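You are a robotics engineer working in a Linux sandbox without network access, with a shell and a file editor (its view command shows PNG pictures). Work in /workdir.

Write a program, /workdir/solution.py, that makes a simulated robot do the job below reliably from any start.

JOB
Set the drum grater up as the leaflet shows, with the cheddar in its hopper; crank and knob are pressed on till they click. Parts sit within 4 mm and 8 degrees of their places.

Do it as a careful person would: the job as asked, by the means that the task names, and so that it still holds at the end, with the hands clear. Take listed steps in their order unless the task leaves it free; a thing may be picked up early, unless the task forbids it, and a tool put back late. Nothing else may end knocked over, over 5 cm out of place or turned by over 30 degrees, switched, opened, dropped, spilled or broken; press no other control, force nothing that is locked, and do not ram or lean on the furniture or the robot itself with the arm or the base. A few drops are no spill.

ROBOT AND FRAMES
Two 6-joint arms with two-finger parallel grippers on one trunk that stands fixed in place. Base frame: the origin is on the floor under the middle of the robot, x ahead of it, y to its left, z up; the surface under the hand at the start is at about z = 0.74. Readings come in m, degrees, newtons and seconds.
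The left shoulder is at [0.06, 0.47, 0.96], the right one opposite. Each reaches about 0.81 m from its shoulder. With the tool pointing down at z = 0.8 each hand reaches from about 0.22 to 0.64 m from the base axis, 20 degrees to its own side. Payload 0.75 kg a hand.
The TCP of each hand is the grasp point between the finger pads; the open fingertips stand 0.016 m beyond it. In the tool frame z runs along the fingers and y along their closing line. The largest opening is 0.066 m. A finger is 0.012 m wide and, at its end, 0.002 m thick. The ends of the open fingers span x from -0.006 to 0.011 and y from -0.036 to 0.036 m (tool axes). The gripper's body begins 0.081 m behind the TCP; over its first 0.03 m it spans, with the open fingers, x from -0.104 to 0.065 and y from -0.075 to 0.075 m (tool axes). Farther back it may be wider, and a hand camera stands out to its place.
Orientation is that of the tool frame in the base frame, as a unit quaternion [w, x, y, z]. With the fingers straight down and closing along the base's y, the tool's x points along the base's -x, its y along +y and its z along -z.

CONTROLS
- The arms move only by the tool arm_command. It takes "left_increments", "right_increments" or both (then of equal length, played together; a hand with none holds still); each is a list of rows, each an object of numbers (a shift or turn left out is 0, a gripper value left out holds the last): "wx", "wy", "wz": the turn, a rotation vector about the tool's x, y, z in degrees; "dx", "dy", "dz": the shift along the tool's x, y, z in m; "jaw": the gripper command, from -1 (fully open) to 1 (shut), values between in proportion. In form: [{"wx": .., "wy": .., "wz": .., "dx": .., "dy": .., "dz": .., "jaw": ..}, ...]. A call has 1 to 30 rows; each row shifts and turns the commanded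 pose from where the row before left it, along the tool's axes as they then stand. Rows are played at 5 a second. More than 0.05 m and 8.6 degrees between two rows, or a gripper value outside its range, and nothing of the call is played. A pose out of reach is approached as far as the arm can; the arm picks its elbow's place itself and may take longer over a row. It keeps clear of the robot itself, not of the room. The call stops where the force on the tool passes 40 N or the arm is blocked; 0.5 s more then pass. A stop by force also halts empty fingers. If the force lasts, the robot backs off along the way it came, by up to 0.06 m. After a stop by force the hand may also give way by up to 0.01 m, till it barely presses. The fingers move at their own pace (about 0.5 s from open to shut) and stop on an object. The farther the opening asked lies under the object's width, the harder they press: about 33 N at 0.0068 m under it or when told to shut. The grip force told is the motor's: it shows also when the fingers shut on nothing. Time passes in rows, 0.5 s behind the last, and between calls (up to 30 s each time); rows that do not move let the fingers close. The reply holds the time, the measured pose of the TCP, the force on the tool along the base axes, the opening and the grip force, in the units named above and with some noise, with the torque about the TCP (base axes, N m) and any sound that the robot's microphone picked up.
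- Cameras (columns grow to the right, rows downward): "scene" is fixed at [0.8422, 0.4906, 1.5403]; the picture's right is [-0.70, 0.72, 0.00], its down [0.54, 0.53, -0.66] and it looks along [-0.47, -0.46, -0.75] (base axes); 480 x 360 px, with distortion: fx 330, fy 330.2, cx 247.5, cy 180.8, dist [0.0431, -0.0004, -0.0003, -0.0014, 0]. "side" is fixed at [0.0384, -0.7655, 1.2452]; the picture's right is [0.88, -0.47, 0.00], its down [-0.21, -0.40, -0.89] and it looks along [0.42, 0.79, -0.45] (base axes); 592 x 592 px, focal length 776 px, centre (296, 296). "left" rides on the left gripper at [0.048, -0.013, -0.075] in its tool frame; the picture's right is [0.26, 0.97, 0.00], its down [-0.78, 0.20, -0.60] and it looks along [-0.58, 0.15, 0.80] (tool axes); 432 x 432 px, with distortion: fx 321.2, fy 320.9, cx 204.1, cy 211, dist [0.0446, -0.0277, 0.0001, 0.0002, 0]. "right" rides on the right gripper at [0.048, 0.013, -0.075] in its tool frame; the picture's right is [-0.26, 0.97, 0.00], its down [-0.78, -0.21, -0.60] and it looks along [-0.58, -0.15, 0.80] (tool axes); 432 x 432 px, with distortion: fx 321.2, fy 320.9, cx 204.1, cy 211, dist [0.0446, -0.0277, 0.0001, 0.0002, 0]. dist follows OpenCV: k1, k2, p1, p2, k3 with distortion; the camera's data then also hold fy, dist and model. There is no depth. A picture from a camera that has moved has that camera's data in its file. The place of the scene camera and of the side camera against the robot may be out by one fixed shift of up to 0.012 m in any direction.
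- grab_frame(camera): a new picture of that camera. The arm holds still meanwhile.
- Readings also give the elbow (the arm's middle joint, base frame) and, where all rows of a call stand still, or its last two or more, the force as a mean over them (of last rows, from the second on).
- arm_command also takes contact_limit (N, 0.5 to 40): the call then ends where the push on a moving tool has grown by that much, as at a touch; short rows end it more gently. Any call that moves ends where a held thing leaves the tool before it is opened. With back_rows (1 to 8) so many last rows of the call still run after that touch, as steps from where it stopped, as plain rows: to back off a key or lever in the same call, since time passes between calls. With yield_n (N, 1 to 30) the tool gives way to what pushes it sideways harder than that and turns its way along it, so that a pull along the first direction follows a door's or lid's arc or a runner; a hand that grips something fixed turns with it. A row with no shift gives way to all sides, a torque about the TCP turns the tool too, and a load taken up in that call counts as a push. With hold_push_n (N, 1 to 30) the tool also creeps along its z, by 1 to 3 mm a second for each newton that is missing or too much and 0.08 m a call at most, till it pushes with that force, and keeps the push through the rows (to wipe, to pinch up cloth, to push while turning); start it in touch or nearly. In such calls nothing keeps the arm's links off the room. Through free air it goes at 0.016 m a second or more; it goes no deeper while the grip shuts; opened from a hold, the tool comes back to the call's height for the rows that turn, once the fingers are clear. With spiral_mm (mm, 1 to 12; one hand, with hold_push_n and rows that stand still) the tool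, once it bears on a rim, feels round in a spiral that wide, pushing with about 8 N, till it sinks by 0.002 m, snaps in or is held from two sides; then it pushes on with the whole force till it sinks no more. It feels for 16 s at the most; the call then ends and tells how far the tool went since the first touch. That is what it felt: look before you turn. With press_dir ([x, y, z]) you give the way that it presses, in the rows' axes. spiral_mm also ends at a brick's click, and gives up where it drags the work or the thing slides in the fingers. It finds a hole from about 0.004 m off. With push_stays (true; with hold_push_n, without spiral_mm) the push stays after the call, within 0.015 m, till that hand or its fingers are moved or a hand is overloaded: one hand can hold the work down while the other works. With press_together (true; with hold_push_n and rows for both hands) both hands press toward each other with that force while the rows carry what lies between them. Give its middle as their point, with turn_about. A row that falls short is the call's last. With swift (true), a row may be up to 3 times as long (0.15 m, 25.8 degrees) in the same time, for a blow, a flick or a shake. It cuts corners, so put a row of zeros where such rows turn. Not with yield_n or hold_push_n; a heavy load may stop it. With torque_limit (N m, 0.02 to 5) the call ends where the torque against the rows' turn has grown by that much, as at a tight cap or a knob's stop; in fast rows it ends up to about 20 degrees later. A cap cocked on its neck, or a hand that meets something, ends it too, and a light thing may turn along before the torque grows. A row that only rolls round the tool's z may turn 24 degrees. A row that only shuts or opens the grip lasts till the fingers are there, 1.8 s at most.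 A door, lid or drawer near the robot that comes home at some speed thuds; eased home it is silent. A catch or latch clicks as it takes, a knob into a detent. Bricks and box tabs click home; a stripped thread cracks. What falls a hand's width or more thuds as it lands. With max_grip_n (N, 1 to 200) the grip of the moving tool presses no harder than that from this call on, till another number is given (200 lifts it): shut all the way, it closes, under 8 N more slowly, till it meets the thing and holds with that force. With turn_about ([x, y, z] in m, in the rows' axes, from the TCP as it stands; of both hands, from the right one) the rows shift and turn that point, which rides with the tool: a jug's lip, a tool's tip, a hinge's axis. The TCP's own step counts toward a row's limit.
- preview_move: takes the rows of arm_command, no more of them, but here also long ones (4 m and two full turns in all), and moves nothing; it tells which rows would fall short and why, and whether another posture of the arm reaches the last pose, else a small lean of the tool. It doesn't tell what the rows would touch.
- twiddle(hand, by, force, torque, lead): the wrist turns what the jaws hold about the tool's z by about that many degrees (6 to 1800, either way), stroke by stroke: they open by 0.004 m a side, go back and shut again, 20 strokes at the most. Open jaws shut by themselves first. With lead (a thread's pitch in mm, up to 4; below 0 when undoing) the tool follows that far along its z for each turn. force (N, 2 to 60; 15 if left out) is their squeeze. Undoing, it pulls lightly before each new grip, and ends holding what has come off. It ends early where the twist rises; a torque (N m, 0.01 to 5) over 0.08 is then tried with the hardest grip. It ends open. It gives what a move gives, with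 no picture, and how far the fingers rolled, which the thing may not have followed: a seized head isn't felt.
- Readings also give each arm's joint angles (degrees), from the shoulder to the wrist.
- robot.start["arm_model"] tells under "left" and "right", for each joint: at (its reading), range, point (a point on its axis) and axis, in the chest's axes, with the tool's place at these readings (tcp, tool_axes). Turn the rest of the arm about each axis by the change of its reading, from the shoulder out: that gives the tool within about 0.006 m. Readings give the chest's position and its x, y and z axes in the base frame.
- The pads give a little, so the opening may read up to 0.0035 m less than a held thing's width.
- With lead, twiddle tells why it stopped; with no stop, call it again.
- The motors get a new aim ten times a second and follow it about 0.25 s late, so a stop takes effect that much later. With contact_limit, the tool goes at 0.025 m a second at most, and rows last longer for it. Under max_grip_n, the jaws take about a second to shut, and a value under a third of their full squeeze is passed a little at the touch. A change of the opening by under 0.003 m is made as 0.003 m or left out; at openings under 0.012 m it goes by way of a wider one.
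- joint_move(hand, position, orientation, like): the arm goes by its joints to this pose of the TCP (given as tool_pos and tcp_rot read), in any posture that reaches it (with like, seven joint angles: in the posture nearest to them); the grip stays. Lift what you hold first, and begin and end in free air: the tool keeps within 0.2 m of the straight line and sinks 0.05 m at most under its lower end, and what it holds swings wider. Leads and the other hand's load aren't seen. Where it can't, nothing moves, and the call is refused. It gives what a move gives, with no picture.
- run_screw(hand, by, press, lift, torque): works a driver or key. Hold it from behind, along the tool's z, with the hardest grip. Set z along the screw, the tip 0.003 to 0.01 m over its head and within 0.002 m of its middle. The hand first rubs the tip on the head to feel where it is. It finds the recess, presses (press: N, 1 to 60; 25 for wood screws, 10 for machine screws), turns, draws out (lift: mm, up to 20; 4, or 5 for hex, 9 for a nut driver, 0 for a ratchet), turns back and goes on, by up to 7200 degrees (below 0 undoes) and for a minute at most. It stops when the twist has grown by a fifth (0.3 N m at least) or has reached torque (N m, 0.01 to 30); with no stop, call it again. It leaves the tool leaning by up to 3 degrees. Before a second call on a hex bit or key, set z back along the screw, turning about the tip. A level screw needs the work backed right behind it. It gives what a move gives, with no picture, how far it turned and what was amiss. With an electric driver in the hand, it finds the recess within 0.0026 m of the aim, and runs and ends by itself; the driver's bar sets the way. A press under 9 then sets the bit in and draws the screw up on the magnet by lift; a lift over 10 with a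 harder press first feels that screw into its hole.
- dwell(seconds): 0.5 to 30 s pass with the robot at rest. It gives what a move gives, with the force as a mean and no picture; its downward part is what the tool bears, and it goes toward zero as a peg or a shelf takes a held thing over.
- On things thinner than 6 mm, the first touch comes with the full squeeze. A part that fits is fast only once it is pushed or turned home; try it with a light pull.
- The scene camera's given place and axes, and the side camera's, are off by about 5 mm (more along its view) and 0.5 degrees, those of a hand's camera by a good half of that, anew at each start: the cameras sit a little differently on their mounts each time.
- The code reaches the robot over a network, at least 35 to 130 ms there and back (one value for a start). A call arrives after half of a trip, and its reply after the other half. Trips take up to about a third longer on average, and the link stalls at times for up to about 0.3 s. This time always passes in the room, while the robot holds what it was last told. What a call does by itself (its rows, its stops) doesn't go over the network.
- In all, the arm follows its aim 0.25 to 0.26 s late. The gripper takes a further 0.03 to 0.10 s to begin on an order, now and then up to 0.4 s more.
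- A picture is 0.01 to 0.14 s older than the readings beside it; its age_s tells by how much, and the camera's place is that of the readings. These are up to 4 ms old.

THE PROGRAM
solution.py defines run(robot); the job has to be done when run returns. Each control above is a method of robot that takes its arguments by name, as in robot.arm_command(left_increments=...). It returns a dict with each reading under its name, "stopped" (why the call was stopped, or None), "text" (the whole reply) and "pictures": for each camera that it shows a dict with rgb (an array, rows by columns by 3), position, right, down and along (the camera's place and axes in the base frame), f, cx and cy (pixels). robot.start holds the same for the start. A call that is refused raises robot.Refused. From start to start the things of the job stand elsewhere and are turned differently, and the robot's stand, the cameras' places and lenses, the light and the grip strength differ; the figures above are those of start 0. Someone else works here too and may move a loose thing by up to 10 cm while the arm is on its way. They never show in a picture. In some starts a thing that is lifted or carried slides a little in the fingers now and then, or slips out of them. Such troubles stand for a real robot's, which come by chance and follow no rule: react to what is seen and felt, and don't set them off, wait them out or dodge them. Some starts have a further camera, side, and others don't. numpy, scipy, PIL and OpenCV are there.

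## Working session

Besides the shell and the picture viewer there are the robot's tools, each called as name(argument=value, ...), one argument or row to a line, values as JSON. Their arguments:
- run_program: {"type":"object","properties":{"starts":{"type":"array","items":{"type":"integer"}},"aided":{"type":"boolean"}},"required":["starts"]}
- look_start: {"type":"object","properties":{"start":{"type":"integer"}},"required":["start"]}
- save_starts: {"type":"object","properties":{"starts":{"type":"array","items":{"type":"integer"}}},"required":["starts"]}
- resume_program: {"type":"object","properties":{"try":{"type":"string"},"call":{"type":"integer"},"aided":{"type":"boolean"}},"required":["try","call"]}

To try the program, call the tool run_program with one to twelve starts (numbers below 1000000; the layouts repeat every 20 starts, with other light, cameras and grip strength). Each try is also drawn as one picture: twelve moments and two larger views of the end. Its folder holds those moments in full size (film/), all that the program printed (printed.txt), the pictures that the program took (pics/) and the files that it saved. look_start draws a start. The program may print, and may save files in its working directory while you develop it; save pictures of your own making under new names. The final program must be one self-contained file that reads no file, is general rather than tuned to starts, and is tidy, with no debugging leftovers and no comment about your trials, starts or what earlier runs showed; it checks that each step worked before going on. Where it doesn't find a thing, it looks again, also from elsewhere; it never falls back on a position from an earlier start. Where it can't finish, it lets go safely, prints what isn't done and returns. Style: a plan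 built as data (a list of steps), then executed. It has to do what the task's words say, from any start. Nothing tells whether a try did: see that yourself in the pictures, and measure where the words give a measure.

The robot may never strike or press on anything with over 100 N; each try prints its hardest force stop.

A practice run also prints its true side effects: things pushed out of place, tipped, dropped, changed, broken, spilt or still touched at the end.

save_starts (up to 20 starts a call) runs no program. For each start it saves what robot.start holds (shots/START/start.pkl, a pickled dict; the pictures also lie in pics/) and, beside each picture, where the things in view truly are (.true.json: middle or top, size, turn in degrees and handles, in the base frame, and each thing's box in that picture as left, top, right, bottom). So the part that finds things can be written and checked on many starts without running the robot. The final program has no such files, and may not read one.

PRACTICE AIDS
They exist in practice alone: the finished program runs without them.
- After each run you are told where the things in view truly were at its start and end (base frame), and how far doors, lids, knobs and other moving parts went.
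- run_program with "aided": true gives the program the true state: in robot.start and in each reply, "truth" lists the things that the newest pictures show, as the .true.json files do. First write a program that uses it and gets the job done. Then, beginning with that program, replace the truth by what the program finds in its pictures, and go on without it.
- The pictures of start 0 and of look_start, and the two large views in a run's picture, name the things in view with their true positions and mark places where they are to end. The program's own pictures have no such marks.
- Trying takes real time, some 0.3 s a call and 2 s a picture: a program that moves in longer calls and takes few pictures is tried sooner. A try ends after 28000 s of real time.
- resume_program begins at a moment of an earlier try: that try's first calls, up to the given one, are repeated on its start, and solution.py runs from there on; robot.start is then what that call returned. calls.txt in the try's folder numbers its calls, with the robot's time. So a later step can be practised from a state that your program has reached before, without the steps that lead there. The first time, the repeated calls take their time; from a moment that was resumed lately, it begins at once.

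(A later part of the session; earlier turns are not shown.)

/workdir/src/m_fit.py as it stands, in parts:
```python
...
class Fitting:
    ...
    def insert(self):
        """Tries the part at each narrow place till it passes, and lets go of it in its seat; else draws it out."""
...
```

```bash
cd /workdir && cat src/m_fit.py src/j_see.py
```

```text
# ---------------------------------------------------------------- fitting the parts

def take(rig, name):
    """Gets a part into a hand so that it can go onto its seat, turning it on the table if need be; gives its place."""
    belief, seat = rig.belief, SEATS[name]
    for _ in range(5):
        goal = seat_pose(belief, name) @ shift(*seat.out * seat.left)
        if not belief.carrier(name):
            pick(rig, name, plan_move(belief, name, [goal]))
        move = plan_move(belief, name, [goal], rig.grasps[belief.carrier(name)])
        if move.final:
            dev_save(rig, name)  #DEV
            return seat.pose @ inv(goal) @ move.end
        set_down(rig, name, move.end)
        locate(rig, name)
    raise Trouble(f'the {name} does not come to lie right')


def watch(rig, name, sides):
    """Looks at a held part and at the grater; both have to be about where they were."""
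    belief, seat = rig.belief, SEATS[name]
    held = belief.value[name]
    shaken(belief, seat.on)
    seen = check_hold(rig, name, sides)
    rig.doubtful |= rig.misfits & {seat.on}
    if rig.doubtful & set(belief.lineage(seat.on)):
        raise Trouble('the grater is no longer as it was')
    if not seen:
        rig.doubtful.add(name)
    if not seen or np.any(np.array(offset(name, held, belief.value[name])) > (6 * MM, 10)):
        raise Trouble(f'the {name} has shifted in the fingers')


def given_way(rig, name, sides):
    """How far the cameras see a part of the loosely stacked grater pushed from where it stood."""
    trial, views = rig.belief.copy(), [rig.look(side) for side in sides]
    trial.loosen('post', spread(1, 4), trial.pose('post'))
    shaken(trial, name, 1)
    refine(trial, views, trial.lineage(name), (12, 8, 5, 3, 1.5))
    dev_views(trial, views, 'given')  #DEV
    say('   given way', delta(trial.pose(name), rig.belief.pose(name)) / spread(1, 1))  #DEV
    return middle(name, trial.pose(name)) - middle(name, rig.belief.pose(name))


class Fitting:
    """A part on its way into its seat. It begins held just before the seat, watched by both cameras."""

    def __init__(self, rig, name):
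        self.rig, self.name, self.seat, self.place = rig, name, SEATS[name], take(rig, name)
        belief, self.side = rig.belief, rig.belief.carrier(name)
        travel(rig, self.side, belief.joints_for(self.side, tool_for(belief, name, self.at(self.seat.depth + HOVER))))
        points = apply(self.at(self.seat.depth + HOVER / 3), self.seat.nose + np.c_[circle(0.02, 6), np.zeros(6)])
        eye = belief.pose((self.side, 'mount'))[:3, 3]
        tools = [tool_for(belief, name, self.at(self.seat.left)) @ shift(0, 0, -back) for back in (0, BACK_OFF)]
        ahead = [q for q in belief.joints_for(self.side, np.array(tools)) if allowed(q)]
        helped = aim(rig, [OTHER[self.side]], points, 0.16, [eye], rise=30, without=[name], ahead=ahead)
        self.sides = list(SIDES) if helped else [self.side]
        watch(rig, name, self.sides)

    def at(self, left):
        """The part's pose with some of its way in still left."""
        return self.rig.belief.pose(self.seat.on) @ self.place @ shift(*self.seat.out * left)

    def slide_to(self, left):
        self.rig.slide(self.side, tool_for(self.rig.belief, self.name, self.at(left)), 0.04)

    def short_of(self, left):
        """How far the part has stayed short of a point on its way, not counting what the grater has given."""
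        goal, nose = self.at(left), self.seat.nose
        out, off = goal[:3, :3] @ self.seat.out, apply(self.rig.belief.pose(self.name), nose) - apply(goal, nose)
        say('   short', self.name, left, off @ goal[:3, :3] / MM, self.rig.arms[self.side].force)  #DEV
        if np.linalg.norm(np.cross(off, out)) > 4.5 * MM:
            return np.inf
        given = -given_way(self.rig, self.seat.on, self.sides) @ out if self.name in ('drum', 'knob') else 0
        return off @ out + max(given - 1.5 * MM, 0)

    def dip(self, left, nose, aside):
        """Aims a point of the part at a narrow place and dips it in; tells whether it went in."""
        rig, belief, arm = self.rig, self.rig.belief, self.rig.arms[self.side]
        mouth, depth = self.at(left - 0.5 * MM) @ shift(*aside), min(left, 7 * MM)
        out, point = mouth[:3, :3] @ self.seat.out, apply(mouth, nose)
        J = jacobian(self.side, arm.q + belief.value[self.side, 'joints'], point)
        step = stroke(J, out)
        start = moved(mouth, J[:3] @ step * 4.5 * MM)
        where = frame(apply(start, nose), J[:3] @ step, start[:3, 1])
        rig.steer(self.side, tool_for(belief, self.name, start), where, spread((0.7, 0.7, 2), 1.5), 6)
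        ahead = (apply(belief.pose(self.name), nose) - point) @ out + depth + MM
        say('   stroke', np.degrees(step * ahead), J[:3] @ step)  #DEV
        rig.send({self.side: arm.orders(paced(self.side, [arm.q, arm.q - step * ahead], 0.03))})
        return self.short_of(left) < -min(left - 2.2 * MM, 3.5 * MM)

    def lead_on(self):
        """Leads the part on as far as the hand is to take it; tells whether it got there."""
        for beyond in (2 * MM, 5 * MM, 8 * MM):
            goal = self.at(self.seat.left)
            advance(self.rig, self.name, goal, goal[:3, :3] @ self.seat.out, beyond)
            short = self.short_of(self.seat.left)
            if not 1.5 * MM < short < 0.012 - beyond:
                break
        return short < 1.5 * MM or self.name in self.rig.clicked

    def insert(self):
        """Tries the part at each narrow place till it passes, and lets go of it in its seat; else draws it out."""
        gates, misses = [(self.seat.depth, self.seat.nose)] + [SHAFT_HOLE] * (self.name == 'drum'), 0
        try:
            while gates:
                if misses == 7:
                    self.rig.doubtful |= {self.name, self.seat.on}
                    raise Trouble(f'the {self.name} does not go in')
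                self.slide_to(gates[0][0] + 4.5 * MM)
                watch(self.rig, self.name, self.sides)
                if self.dip(*gates[0], rot(2, 137 * misses) @ X * MM * (misses > 1)) and (gates[1:] or self.lead_on()):
                    gates.pop(0)
                else:
                    misses += 1
                    say('MISS', self.name, len(gates))  #DEV
        finally:
            if gates and self.rig.belief.carrier(self.name) and self.name not in self.rig.clicked:
                self.slide_to(self.seat.depth + HOVER / 2)
        release(self.rig, self.name, self.seat.on)


def rest_pose(belief, name):
    """How a part lies in its seat: the drum sags in its bearings and is free to turn."""
    home = seat_pose(belief, name)
    return moved(rolled_like(home, belief.pose(name)), -Z * DRUM_SAG) if name == 'drum' else home


def lies_home(belief, name):
    distance, angle = offset(name, belief.pose(name), rest_pose(belief, name))
    say('FIT', name, round(distance / MM, 1), round(angle, 1))  #DEV
    return distance < 3.8 * MM and angle < 7.5


def confirm(rig, name, sides=()):
    """Sees that a part lies in its seat, looking closer if need be; one that does not is taken as loose again."""
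    belief, seat = rig.belief, SEATS[name]
    shaken(belief, seat.on)
    at_a_glance = sides and not observe(rig, sides, [name]) and lies_home(belief, name)
    if not (at_a_glance or examine(rig, name) and lies_home(belief, name)):
        if name not in belief.parent.values() and name not in rig.clicked:
            belief.hang(name, None)
        raise Trouble(f'the {name} is not seen in its seat')
    belief.relabel(name, min(twins(name, 1), key=lambda twin: apart(belief.value[name] @ twin, seat.pose)[1]))
    home = rest_pose(belief, name)
    belief.tie(name, home, home @ shift(*SHAPES[name].middle), seat.play, seat.on)


def turn_to(rig, name):
    """Frees the hands of other things, and makes sure of where a part is."""
    for other in set(map(rig.belief.load, SIDES)) - {name, None}:
        put_aside(rig, other)
    if not rig.belief.carrier(name):
        locate(rig, name)


def fit(rig, name):
    """Fits a part that its own weight keeps in its seat, unless it has slipped in by itself."""
    belief = rig.belief
    turn_to(rig, name)
    sides = []
    if belief.carrier(name) or not lies_home(belief, name):
        fitting = Fitting(rig, name)
        fitting.insert()
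        sides = fitting.sides
    belief.add(name, SEATS[name].pose, spread(1.5, 2.5), SEATS[name].on)
    rig.doubtful.add(name)
    confirm(rig, name, sides)


# ---------------------------------------------------------------- the push fits

def butt(rig, side, name, at, way, gap, without=()):
    """Sets the ends of the parted fingers before a face of a thing, so that they can push on it without a grip."""
    options = []
    for sign, angle in product((1, -1), range(-40, 41, 10)):
        corner = TIP + np.array([-4.5 * np.sign(angle), 0, 3]) * MM
        tool = frame(np.array(at) * MM, way, sign * Y) @ pose(rot(1, angle)) @ shift(*-corner)
        options.append(Grasp(tool, gap * MM - opening(0), (angle / 50) ** 2, True))
    reach(rig, side, name, handiest(rig.belief, name, options, [side], without)[1])


def back_drum(rig):
    """The left fingers keep the drum from being pushed out of the barrel."""
    butt(rig, 'left', 'barrel', (-50.5, 0, 49), X, 49, ['drum'])


def slide_on(rig, name):
    """Slides the crank or the knob on as far as it goes freely, and sees that it stays."""
    turn_to(rig, name)
    rig.pressing, fitting = name, Fitting(rig, name)
    if name == 'crank':
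        fitting.slide_to(fitting.seat.depth + 6 * MM)
        watch(rig, name, fitting.sides)
        back_drum(rig)
    fitting.insert()
    if name == 'crank':
        draw_back(rig, 'left')
    shaken(rig.belief, fitting.seat.on, 1)
    if observe(rig, fitting.sides, [name], spread(2, 5)) and not examine(rig, name):
        rig.belief.hang(name, None)
        raise Trouble(f'the {name} has not stayed on')
    say('SLID', name, delta(rig.belief.value[name], fitting.place) / spread(1, 1))  #DEV


def press_together(rig, name):
    """Pushes the hands toward each other, ever harder, till a part clicks; each hand keeps its place meanwhile."""
    belief = rig.belief
    out = seat_pose(belief, name)[:3, :3] @ SEATS[name].out
    places = {side: belief.pose(side) @ shift(*TIP) for side in SIDES}
    for _ in range(13):
        tips, orders = {side: belief.pose(side) @ shift(*TIP) for side in SIDES}, {}
        misses = {side: delta(places[side], tips[side]) for side in SIDES}
        closed = out @ (misses['right'] - misses['left'])[:3]
        say('   press', _, *(m[:3] / MM for m in misses.values()), round(closed / MM, 1), *(a.force for a in rig.arms.values()))  #DEV
        if name in rig.clicked or closed > 0.014:
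            break
        misses['right'][:3] -= out * closed
        for side, arm in rig.arms.items():
            J = jacobian(side, arm.q, tips[side][:3, 3])
            step = 0.7 * np.linalg.solve(J, misses[side]) - J[:3].T @ out * 3 * SIDES[side] / STIFFNESS
            orders[side] = [arm.told + step / 2, arm.told + step]
        rig.send(orders)
    rig.relax(*SIDES)


def note_click(rig, name):
    if name not in rig.clicked:
        rig.doubtful.add(name)
        raise Trouble(f'the {name} has not clicked')
    rig.belief.add(name, SEATS[name].pose, SEATS[name].play, SEATS[name].on)
    shaken(rig.belief, 'drum', 1.5)
    observe(rig, SIDES)


def press_crank(rig, name):
    """The right fingers press on the crank's hub while the left ones back the drum."""
    rig.pressing = name
    back_drum(rig)
    butt(rig, 'right', name, (-31, 0, 17), -Z, 14)
    press_together(rig, name)
    for side in SIDES:
        draw_back(rig, side)
    note_click(rig, name)


def press_knob(rig, name):
    """The fingers close over knob and crank together, which loads nothing else."""
    belief, rig.pressing = rig.belief, name
    width = max(belief.value[name][2, 3], 0.012) + 0.033
    options = [Grasp(tool, width - closer * MM, lower / 4 + closer / 8, True)
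               for lower, closer in product((0, 2, 4), (3, 6, 9))
               for tool in tools_round(Pinch((31 + lower, 0, width / 2 / MM), Z, width / MM), step=4)]
    side, grasp = handiest(belief, 'crank', options, ['right'], [name, 'left'])
    reach(rig, side, 'crank', grasp)
    rig.grip(side, 0)
    say('VISE', rig.clicked, rig.arms[side].gap, width, grasp.width, DEV['grip'][side])  #DEV
    back_off(rig, side, grasp.width)
    note_click(rig, name)


def knob_spot(belief):
    """Where the knob's middle is in the barrel's frame; its y tells how far the crank is swung aside."""
    return apply(inv(belief.pose('barrel')), middle('knob', belief.pose('knob')))


def true_crank(rig, name):
    """The fingers close round the place where the knob should hang, and so lead it there."""
    belief = rig.belief
    confirm(rig, 'knob')
    for _ in range(4):
        x, aside, z = knob_spot(belief) / MM
        say('SWING', aside, dev_roll(belief))  #DEV
        if abs(aside) < 1.8:
            break
        to_knob = inv(belief.pose('knob')) @ belief.pose('barrel')
        way = np.clip(aside + 1.5 * np.sign(aside), -10, 10)
        pinch = Pinch((x + 6.5, aside - way, z), Y, 24 + 2 * abs(way))
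        options = [Grasp(to_knob @ tool, pinch.width * MM, 0, True) for tool in tools_round(pinch)]
        side, grasp = handiest(belief, 'knob', options, ['right'], ['left'])
        reach(rig, side, 'knob', grasp)
        rig.grip(side, 0.024, 10)
        back_off(rig, side, 0.03)
        belief.loosen('drum', spread(0.3, (0.3, 0.3, 6)))
        confirm(rig, 'knob')
    rig.checked.add(name)


def look_over(rig, subject):
    """Sees that what was fitted first has stayed in place."""
    for name in ('bowl', 'barrel', 'knob'):
        confirm(rig, name)
    for name in sorted(rig.doubtful & set(SEATS)):
        confirm(rig, name)
    rig.checked.add(subject)


# ---------------------------------------------------------------- looking about

# Postures from which each hand's camera covers its half of the table.
SURVEY = {
    'right': [(60, 7, 79, 0, 84, 40), (28, 18, 61, 12, 100, -47), (21, 38, 39, 1, 113, -120), (-5, 15, 69, 7, 106, -90),
              (30, -24, 107, 5, 89, 25)],
    'left': [(54, -5, 92, 2, 81, 35), (20, 12, 70, 13, 98, -55), (14, 32, 49, 1, 109, -127), (-14, 17, 67, 7, 107, -98),
             (14, -28, 110, 8, 91, 10)],
}
IN_PLANE = spread((1, 1, 0), (0, 0, 1))

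# The turns after which a part looks much the same; the other parts may be mistaken end for end.
LOOKALIKES = {'bowl': [], 'cheddar': [], 'barrel': [rot(2, 180)],
              'hopper': [UPTURNED] + [rot(axis, angle) for axis in (0, 1) for angle in (90, -90)]}


def fair(name, match):
    """Whether the edges of a thing match a picture as they do where it truly is."""
    return match > (0.33 if name == 'hopper' else 0.48)


def survey(rig, subject):
    """Looks the table over with both hands, calibrates the arms and finds everything on it."""
    belief, views = rig.belief, []
    rig.follow('left', [HOME])
    for side, postures in SURVEY.items():
        for q in np.radians(postures):
            rig.follow(side, [q])
            views.append(rig.look(side))
        rig.follow(side, [HOME])
        rig.arms[side].gain = np.median([view.gain for view in views if view.side == side], 0)
    refine(belief, views, SIDES, (12, 6, 3, 1.5), learn=False)
    find_slabs(belief, views)
    refine(belief, views, [*SLABS, *SIDES], (2, 1), learn=False)
    find_leaflet(belief, views)
    find_table(belief, views)
    for name in RESTS:
        if find_part(belief, views, name) < 0.42:
            belief.drop(name)
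            rig.doubtful.add(name)
    refine(belief, views, [*SLABS, *SIDES, *RESTS])
    for name in set(RESTS) - rig.doubtful:
        belief.loosen(name, spread(1, 2))
    rig.checked.add(subject)
    if 'drum' in belief:
        belief.cradle = middle('drum', belief.pose('drum'))[:2]
    DEV['W'] = align(belief, DEV['truth']) if DEV['truth'] else np.eye(4)  #DEV
    say('survey', rig.doubtful, dev_err(belief, RESTS))  #DEV


def take_bearings(rig, views, without=()):
    """Fixes the cameras against the things that still are where they were; notes those that are gone."""
    belief = rig.belief
    names = [name for name in (*belief.things, *SIDES) if name not in ('leaflet', *without, *rig.doubtful)]
    trial = belief.copy()
    PRIOR[0] = belief.copy()  #DEV
    fits = refine(trial, views, names, (5, 2.5, 1.5, 1))
    misfits = [name for name, (match, size) in fits.items() if size and not fair(name, match) and name not in SIDES]
    say('  bearings', ' '.join(f'{n}:{m:.2f}/{s:.0f}' for n, (m, s) in fits.items() if s))  #DEV
    if misfits:
        refine(belief, views, set(names) - set(misfits), (5, 2.5, 1.5, 1))
    else:
        belief.adopt(trial)
    rig.misfits = {name for name in misfits if fits[name][1] > 12}
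    rig.doubtful |= {name for name in rig.misfits if not fair(name, 1.6 * fits[name][0])}


def knob_reversed(belief, views):
    """Whether the end of the knob that shows best has a hole where none is believed to be, or the other way round."""
    ends = [(0.4, False)]
    for view in views:
        solids = view.solids(belief)
        T = solids.pop('knob')[1]
        eye = inv(T)[:3, 3]
        closed = eye[2] > 0
        face = np.c_[np.vstack([circle(size * MM, 12) for size in (16, 7, 3.5)]), np.full(36, 0.033 * closed)]
        uv = view.project(apply(T, face)).astype(np.float32)
        hidden = any(shape.hides(inv(U)[:3, 3], apply(inv(U) @ T, face)).any() for shape, U in solids.values())
        if view.shows(uv).all() and not hidden:
            red = cv2.remap(cv2.blur(np.float32(view.rgb[..., 0]) + 10, (3, 3)), uv[None], None, cv2.INTER_LINEAR)[0]
            holed = np.percentile(red[12:], 10) < 0.68 * np.median(red[:12])
            ends.append((unit(eye - face.mean(0))[2] * np.sign(eye[2]), holed == closed))
    return max(ends)[1]


def track(rig, views, name, sigma, flips=()):
    """Follows a thing that may have moved by sigma, or may lie turned by one of the flips; tells whether it is seen."""
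    belief = rig.belief
    T, centre = belief.pose(name), belief.pose(name) @ shift(*SHAPES[name].middle)
    trial = belief.copy()
    match, size = refine(trial, views, [name], (4, 2, 1))[name]
    if size < 4:
        return False
    search = Search(belief, views, name)
    found = search.near(T, belief.doubt(name, views[-1].camera, centre) + np.diag(sigma ** 2))[1]
    found = rolled_like(found, T) if SHAPES[name].lathed else found
    poses = [found] + [U @ about(SHAPES[name].middle, R) for U in (found, trial.pose(name)) for R in flips]
    rival = belief.copy()
    rival_match = choose(rival, views, name, poses, np.minimum(sigma, spread(3, 4)), belief.parent[name])
    scores = search.rate(np.array([trial.pose(name), rival.pose(name)]), 1)
    say(f'  track {name} {match:.2f}/{size:.0f} rival {rival_match:.2f}', scores, delta(trial.pose(name), T) / spread(1, 1), np.array(offset(name, trial.pose(name), rival.pose(name))) * (1000, 1))  #DEV
    distance, angle = offset(name, trial.pose(name), rival.pose(name))
    if rival_match - match + (scores[1] - scores[0]) * (distance > 5 * MM or angle > 10) > 0.08:
        trial, (match, size) = rival, refine(rival, views, [name], (1.5, 1))[name]
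    if name == 'knob' and fair(name, match) and not seated(belief, name) and knob_reversed(trial, views):
        say('REVERSED')  #DEV
        trial.relabel(name, about(SHAPES[name].middle, UPTURNED))
        trial.loosen(name, spread(1.5, 2))
        match = refine(trial, views, [name], (4, 2, 1))[name][0]
    if fair(name, match):
        belief.adopt(trial)
        rig.doubtful.discard(name)
    return fair(name, match)


def seated(belief, name):
    return name in SEATS and belief.parent.get(name) == SEATS[name].on


def shaken(belief, name, share=0.6):
    """A part of the grater and all below it may have shifted in their seats; what was tipped falls back."""
    for part in belief.lineage(name):
        if part in ('post', 'barrel') and seated(belief, part):
            seat = SEATS[part]
            off = delta(inv(seat.pose) @ belief.value[part], np.eye(4))
            belief.value[part] = seat.pose @ nudged(np.eye(4), np.clip(off, -2.5 * seat.play, 2.5 * seat.play))
        if part == 'base' or seated(belief, part):
            belief.loosen(part, share * (SEATS[part].play if part in SEATS else IN_PLANE))


def observe(rig, sides, names=(), sigma=spread(2, 3)):
    """Looks with some hands at some things; returns those that are not seen near where they are believed to be."""
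    views = [rig.look(side) for side in sides]
    riders = [name for name in rig.belief.things if set(rig.belief.lineage(name)) & set(names)]
    take_bearings(rig, views, riders)
    lost = [name for name in names if not track(rig, views, name, sigma)]
    dev_views(rig.belief, views, 'obs_' + '_'.join(names))  #DEV
    say(' observe', DEV['calls'], list(sides), 'lost', lost, dev_err(rig.belief, [SEATS[n].on for n in names if n in SEATS] + list(names)))  #DEV
    return lost


def look_at(rig, points, distance, views=(), without=(), **wishes):
    """Looks at some points with an empty hand, from another side than earlier views."""
    eyes = [rig.belief.pose(view.camera, view.stances)[:3, 3] for view in views]
    sides = [side for side in SIDES if not rig.belief.load(side)]
    side = aim(rig, sides, points, distance, eyes, without=(*without, *(sides if len(sides) == 2 else ())), **wishes)
    if not side:
        raise Trouble('there is no place to look from')
    return rig.look(side)


def sight_shaft(rig):
    """The drum's turn about its axis shows only at the square end of its shaft, and only to within some degrees."""
    belief, T = rig.belief, rig.belief.pose('drum')
    views = [look_at(rig, apply(T, SHAPES['shaft'].corners[4:] + MM * Z), 0.11, rise=20, prefer=[T[:3, 2]])]
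    take_bearings(rig, views)
    T, trial = belief.pose('drum'), belief.copy()
    trial.drop('drum')
    choose(trial, views, 'shaft', [T @ pose(rot(2, angle)) for angle in range(-40, 50, 10)], spread(0.5, (0.3, 0.3, 6)))
    seen, square = rolled_like(T, trial.pose('shaft')), frame(T[:3, 3], T[:3, 2], Z)
    say(' shaft turn', offset('drum', seen, square)[1])  #DEV
    belief.relabel('drum', inv(T) @ (square if offset('drum', seen, square)[1] < 7 else seen))
    dev_views(belief, views, 'shaft')  #DEV
    say(' shaft', DEV['calls'], dev_roll(belief))  #DEV


def examine(rig, name):
    """Looks closely from two sides at the place where a part is believed to be; tells whether it is there."""
    belief, views = rig.belief, []
    T = belief.pose(name)
    for rise in (35, 50):
        views.append(look_at(rig, apply(T, SHAPES[name].skin[:12]), 0.12 + SHAPES[name].radius, views, [name],
                             rise=rise, prefer=[T[:3, 2], -T[:3, 2]] if name == 'knob' and not views else None))
    take_bearings(rig, views, [name])
    flips = [] if name in rig.clicked else LOOKALIKES.get(name, [UPTURNED])
    seen = track(rig, views, name, spread(3, 6), flips)
    if not seated(belief, name):
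        # A poor match may be that of a part which has fallen over, so its other ways of resting are tried too.
        score = Search(belief, views, name).rate(belief.pose(name)[None], 1)[0] if seen else 0.25
        rival, near = belief.copy(), np.linalg.norm(TABLE_AREA - middle(name, T)[:2], axis=1) < 0.05
        if score < 0.52 and find_part(rival, views, name, TABLE_AREA[near]) > score + 0.1:
            say('  RIVAL', name, score, offset(name, rival.pose(name), belief.pose(name)))  #DEV
            belief.adopt(rival)
            seen = track(rig, views, name, spread(3, 6), flips)
    if seen:
        ground(belief, name)
    dev_views(belief, views, 'examine_' + name)  #DEV
    say(' examine', DEV['calls'], name, seen, dev_err(belief, [name]))  #DEV
    if seen and name == 'drum' and not seated(belief, 'crank'):
        sight_shaft(rig)
    return seen


def locate(rig, name):
    """Makes sure of a loose part's pose; one that is not where it was is looked for nearby, then all over the table."""
    belief = rig.belief
    last = middle(name, belief.pose(name)) if name in belief else None
    if name not in rig.doubtful and examine(rig, name):
        return
    home = seat_pose(belief, name) if last is not None and SEATS[name].on in belief else None
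    if home is not None and np.linalg.norm((middle(name, home) - last)[:2]) < 0.06:
        belief.add(name, home, spread(3, 4))
        if examine(rig, name):
            return
    for nearby in (True, False, False)[last is None:]:
        belief.drop(name)
        rig.doubtful.add(name)
        views, area = [], TABLE_AREA
        if nearby:
            area = area[np.linalg.norm(area - last[:2], axis=1) < 0.16]
            for rise in (80, 55, 55):
                views.append(look_at(rig, np.array([[*last[:2], 0.78]]), 0.3, views, rise=rise))
        else:
            for side, postures in SURVEY.items():
                for q in np.radians(postures):
                    if Room(belief, side, [OTHER[side]]).margin_at(q, OPEN) > 0.02:
                        travel(rig, side, q, OPEN)
                        views.append(rig.look(side))
        take_bearings(rig, views)
        for _ in range(2 if nearby else 4):
            if find_part(belief, views, name, area) > 0.15:
                area = area[np.linalg.norm(area - middle(name, belief.pose(name))[:2], axis=1) > 0.04]
                if examine(rig, name):
                    return
    belief.drop(name)
    raise Trouble(f'the {name} is nowhere in sight')


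def find_slab(rig, name):
    """Looks down on the base or a board, which may have been moved."""
    belief, views = rig.belief, []
    for distance, rise, size in ((0.24, 65, 6), (0.33, 80, 50), (0.33, 55, 70)):
        views.append(look_at(rig, apply(belief.pose(name), SHAPES[name].skin[:12]), distance, views, [name], rise=rise))
        take_bearings(rig, views[-1:], [other for other in belief.things if name in belief.lineage(other)])
        if track(rig, views, name, spread((size, size, 0.1), (0.02, 0.02, min(size, 20)))):
            dev_views(belief, views, name)  #DEV
            say(' slab', dev_err(belief, [name]))  #DEV
            return
    raise Trouble(f'the {name} is not in sight')
```

```bash
cd /workdir && awk 'NR>=325' runs/033_start106/calls.txt | cut -c1-150; ls runs/033_start106/film
```

```text
325 667.0 s grab_frame
326 671.5 s arm_command
327 671.5 s grab_frame
328 675.5 s arm_command
329 675.6 s grab_frame
330 681.5 s arm_command
331 681.6 s grab_frame
332 689.6 s arm_command
333 690.4 s arm_command
334 690.4 s grab_frame
335 692.7 s arm_command
336 694.8 s arm_command
337 696.2 s arm_command
338 698.4 s arm_command
339 698.4 s grab_frame
340 707.5 s arm_command
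341 713.1 s arm_command
342 713.1 s grab_frame
343 713.2 s grab_frame
344 715.6 s arm_command
345 715.6 s grab_frame
346 715.7 s grab_frame
347 717.5 s arm_command
348 719.5 s arm_command
349 720.7 s arm_command
350 721.9 s arm_command
351 723.2 s arm_command
352 725.6 s arm_command
353 725.6 s grab_frame
354 725.7 s grab_frame
355 732.7 s arm_command
356 733.0 s grab_frame
357 739.0 s arm_command
358 739.1 s grab_frame
359 744.0 s arm_command
360 744.1 s grab_frame
361 746.3 s arm_command
362 748.4 s arm_command
363 749.8 s arm_command
364 752.1 s arm_command
365 754.3 s arm_command
366 754.3 s grab_frame
367 764.1 s arm_command
368 767.7 s arm_command
369 767.7 s grab_frame
370 767.8 s grab_frame
371 770.1 s arm_command
372 770.3 s grab_frame
373 770.4 s grab_frame
374 772.1 s arm_command
375 773.9 s arm_command
376 775.9 s arm_command
377 777.1 s arm_command
378 778.5 s arm_command
379 780.8 s arm_command
380 780.9 s grab_frame
381 781.0 s grab_frame
382 785.6 s arm_command
383 785.7 s grab_frame
384 791.3 s arm_command
385 791.5 s grab_frame
386 797.1 s arm_command
387 797.1 s grab_frame
388 799.3 s arm_command
389 801.5 s arm_command
390 802.8 s arm_command
391 805.0 s arm_command
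392 805.0 s grab_frame
393 812.0 s arm_command
394 812.9 s arm_command
395 819.1 s arm_command
396 823.4 s arm_command
397 823.5 s grab_frame
398 823.6 s grab_frame
399 825.5 s arm_command
400 830.1 s arm_command
401 830.2 s grab_frame
402 833.8 s arm_command
403 833.9 s grab_frame
404 843.2 s arm_command
405 844.1 s arm_command
406 844.1 s grab_frame
407 853.0 s arm_command
408 853.0 s grab_frame
409 857.6 s arm_command
410 857.7 s grab_frame
411 868.8 s arm_command
412 871.5 s arm_command
413 871.6 s grab_frame
414 873.5 s arm_command
415 873.5 s grab_frame
416 876.1 s arm_command
417 879.2 s arm_command
418 879.2 s grab_frame
419 879.3 s grab_frame
420 881.2 s arm_command
421 886.5 s arm_command
422 886.5 s grab_frame
423 890.1 s arm_command
424 890.2 s grab_frame
425 901.3 s arm_command
426 902.3 s arm_command
427 902.3 s grab_frame
428 912.6 s arm_command
429 912.7 s grab_frame
430 917.3 s arm_command
431 917.3 s grab_frame
432 925.8 s arm_command
433 926.6 s arm_command
434 926.6 s grab_frame
435 929.3 s arm_command
436 929.4 s grab_frame
437 931.9 s arm_command
438 934.9 s arm_command
439 935.0 s grab_frame
440 935.0 s grab_frame
441 936.9 s arm_command
442 943.0 s arm_command
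443 943.0 s grab_frame
444 946.7 s arm_command
445 946.9 s grab_frame
446 956.5 s arm_command
447 956.6 s grab_frame
448 965.5 s arm_command
449 965.5 s grab_frame
450 970.1 s arm_command
451 970.1 s grab_frame
452 983.0 s arm_command
453 983.3 s grab_frame
454 987.5 s arm_command
455 987.5 s grab_frame
456 989.8 s arm_command
457 992.9 s arm_command
458 992.9 s grab_frame
459 993.0 s grab_frame
460 995.5 s arm_command
461 995.5 s grab_frame
462 995.6 s grab_frame
463 997.5 s arm_command
464 998.8 s arm_command
465 1000.2 s arm_command
466 1002.1 s arm_command
467 1003.9 s arm_command
468 1005.1 s arm_command
469 1006.4 s arm_command
470 1008.8 s arm_command
471 1008.8 s grab_frame
472 1008.9 s grab_frame
473 1012.5 s arm_command
474 1012.5 s grab_frame
475 1017.4 s arm_command
476 1017.4 s grab_frame
477 1026.0 s arm_command
478 1026.1 s grab_frame
479 1032.1 s arm_command
480 1039.1 s arm_command
481 1040.3 s arm_command
482 1040.3 s grab_frame
483 1047.8 s arm_command
484 1047.9 s grab_frame
485 1052.8 s arm_command
486 1052.8 s grab_frame
487 1057.5 s arm_command
00_0s.png
01_28s.png
02_102s.png
03_135s.png
04_177s.png
05_258s.png
06_323s.png
07_444s.png
08_565s.png
09_707s.png
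10_983s.png
11_1058s.png
```

```bash
cd /workdir && ls runs/033_start106/pics | grep png | tail -130 | tr '\n' ' '; awk 'NR>=270 && NR<325' runs/033_start106/calls.txt | grep grab | tr '\n' ';'
```

```text
168_left.png 170_left.png 173_left.png 178_left.png 182_left.png 183_right.png 185_left.png 186_right.png 190_left.png 191_right.png 193_left.png 194_right.png 197_left.png 198_right.png 200_left.png 201_right.png 206_left.png 207_right.png 209_right.png 211_right.png 214_right.png 219_right.png 221_right.png 229_right.png 231_right.png 233_right.png 241_right.png 243_right.png 245_right.png 251_right.png 254_left.png 255_right.png 257_left.png 258_right.png 261_left.png 265_left.png 266_right.png 277_left.png 278_right.png 280_left.png 285_right.png 300_left.png 301_right.png 304_right.png 306_right.png 309_right.png 314_right.png 321_left.png 322_right.png 324_left.png 325_right.png 328_left.png 329_right.png 331_left.png 332_right.png 337_left.png 338_right.png 341_right.png 343_right.png 345_right.png 347_right.png 349_right.png 354_right.png 361_left.png 362_right.png 366_right.png 368_right.png 370_right.png 372_right.png 375_right.png 380_right.png 384_left.png 385_right.png 387_left.png 388_right.png 395_left.png 396_right.png 398_right.png 400_right.png 402_right.png 409_right.png 412_left.png 413_right.png 415_left.png 416_right.png 423_left.png 424_right.png 427_right.png 429_right.png 431_right.png 436_right.png 441_left.png 442_right.png 446_left.png 448_left.png 451_left.png 453_left.png 455_left.png 458_left.png 460_left.png 464_left.png 465_right.png 468_left.png 470_left.png 473_left.png 475_left.png 477_left.png 481_left.png 483_left.png 486_left.png 487_right.png 490_left.png 492_left.png 494_left.png 496_left.png 498_left.png 501_left.png 503_left.png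 506_left.png 507_right.png 509_left.png 510_right.png 519_left.png 520_right.png 522_left.png 524_left.png 526_left.png 531_right.png 533_right.png 535_right.png 272 547.7 s grab_frame;277 555.6 s grab_frame;283 581.0 s grab_frame;284 581.1 s grab_frame;286 583.9 s grab_frame;287 584.0 s grab_frame;290 587.7 s grab_frame;291 587.8 s grab_frame;293 589.8 s grab_frame;294 589.8 s grab_frame;298 595.0 s grab_frame;299 595.1 s grab_frame;302 604.8 s grab_frame;304 608.3 s grab_frame;306 613.8 s grab_frame;308 620.1 s grab_frame;310 624.8 s grab_frame;314 642.3 s grab_frame;321 657.8 s grab_frame;322 657.9 s grab_frame;
```

```bash
cd /workdir && cat > cs.py <<'EOF'
import sys, glob, os, cv2, numpy as np
run, a, b = sys.argv[1], int(sys.argv[2]), int(sys.argv[3])
cols = int(sys.argv[4]) if len(sys.argv) > 4 else 5
sz = int(sys.argv[5]) if len(sys.argv) > 5 else 320
calls = [int(l.split()[0]) for l in open(f'runs/{run}/calls.txt') if 'grab' in l]
pics = sorted(p for p in glob.glob(f'runs/{run}/pics/*.png') if not os.path.basename(p).startswith('000'))
print(len(calls), len(pics))
ims = []
for c, p in zip(calls[::-1], pics[::-1]):
    if a <= c <= b:
        im = cv2.resize(cv2.imread(p), (sz, sz), interpolation=cv2.INTER_AREA)
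        im = np.clip(im * 1.5, 0, 255).astype(np.uint8)
        cv2.putText(im, f'{c} {os.path.basename(p)}', (3, 14), 0, 0.5, (0, 255, 255), 1)
        ims.insert(0, im)
while len(ims) % cols: ims.append(ims[0] * 0)
cv2.imwrite('v/a.png', np.vstack([np.hstack(ims[i:i + cols]) for i in range(0, len(ims), cols)]))
EOF
python3 cs.py 033_start106 302 360 6 300
```

```text
176 176
```

View /workdir/v/a.png

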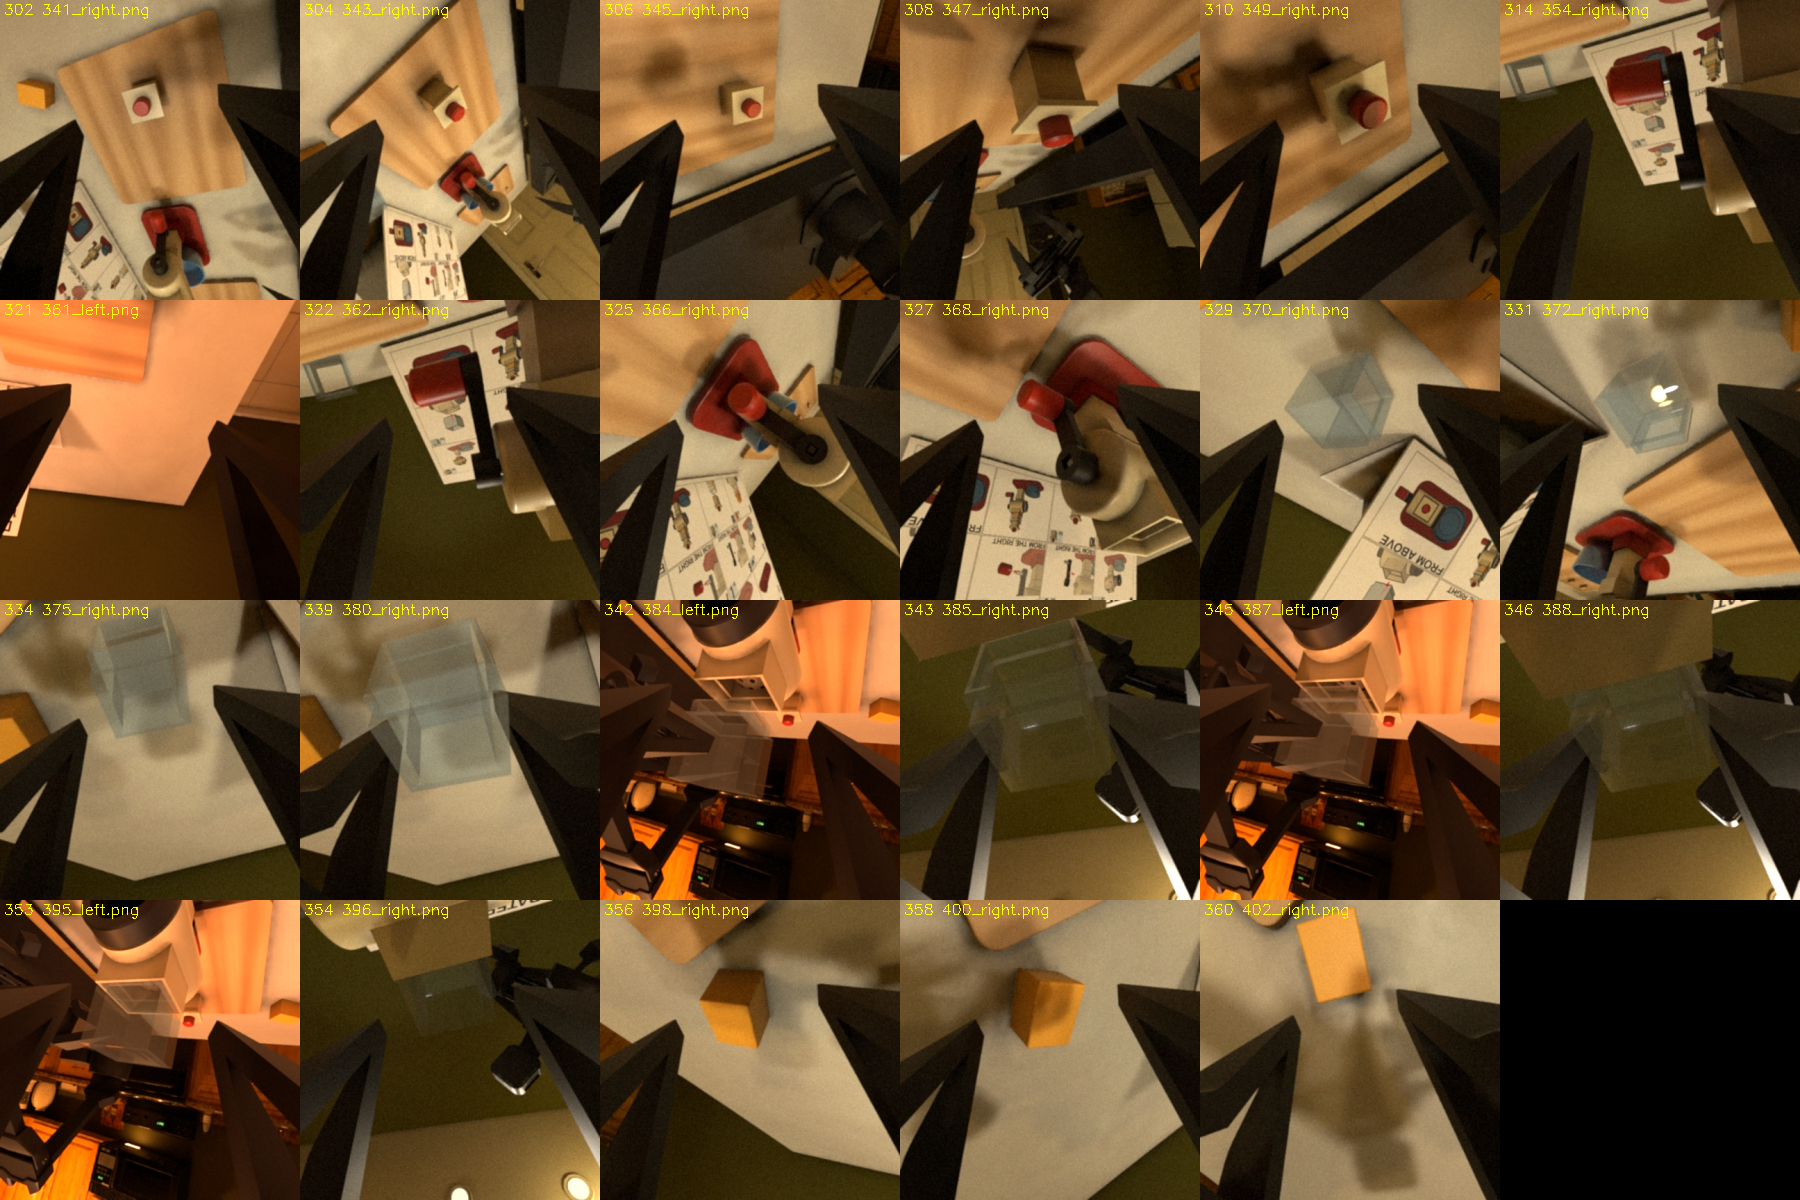

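```bash
cd /workdir && python3 cs.py 033_start106 361 424 6 300
```

```text
176 176
```

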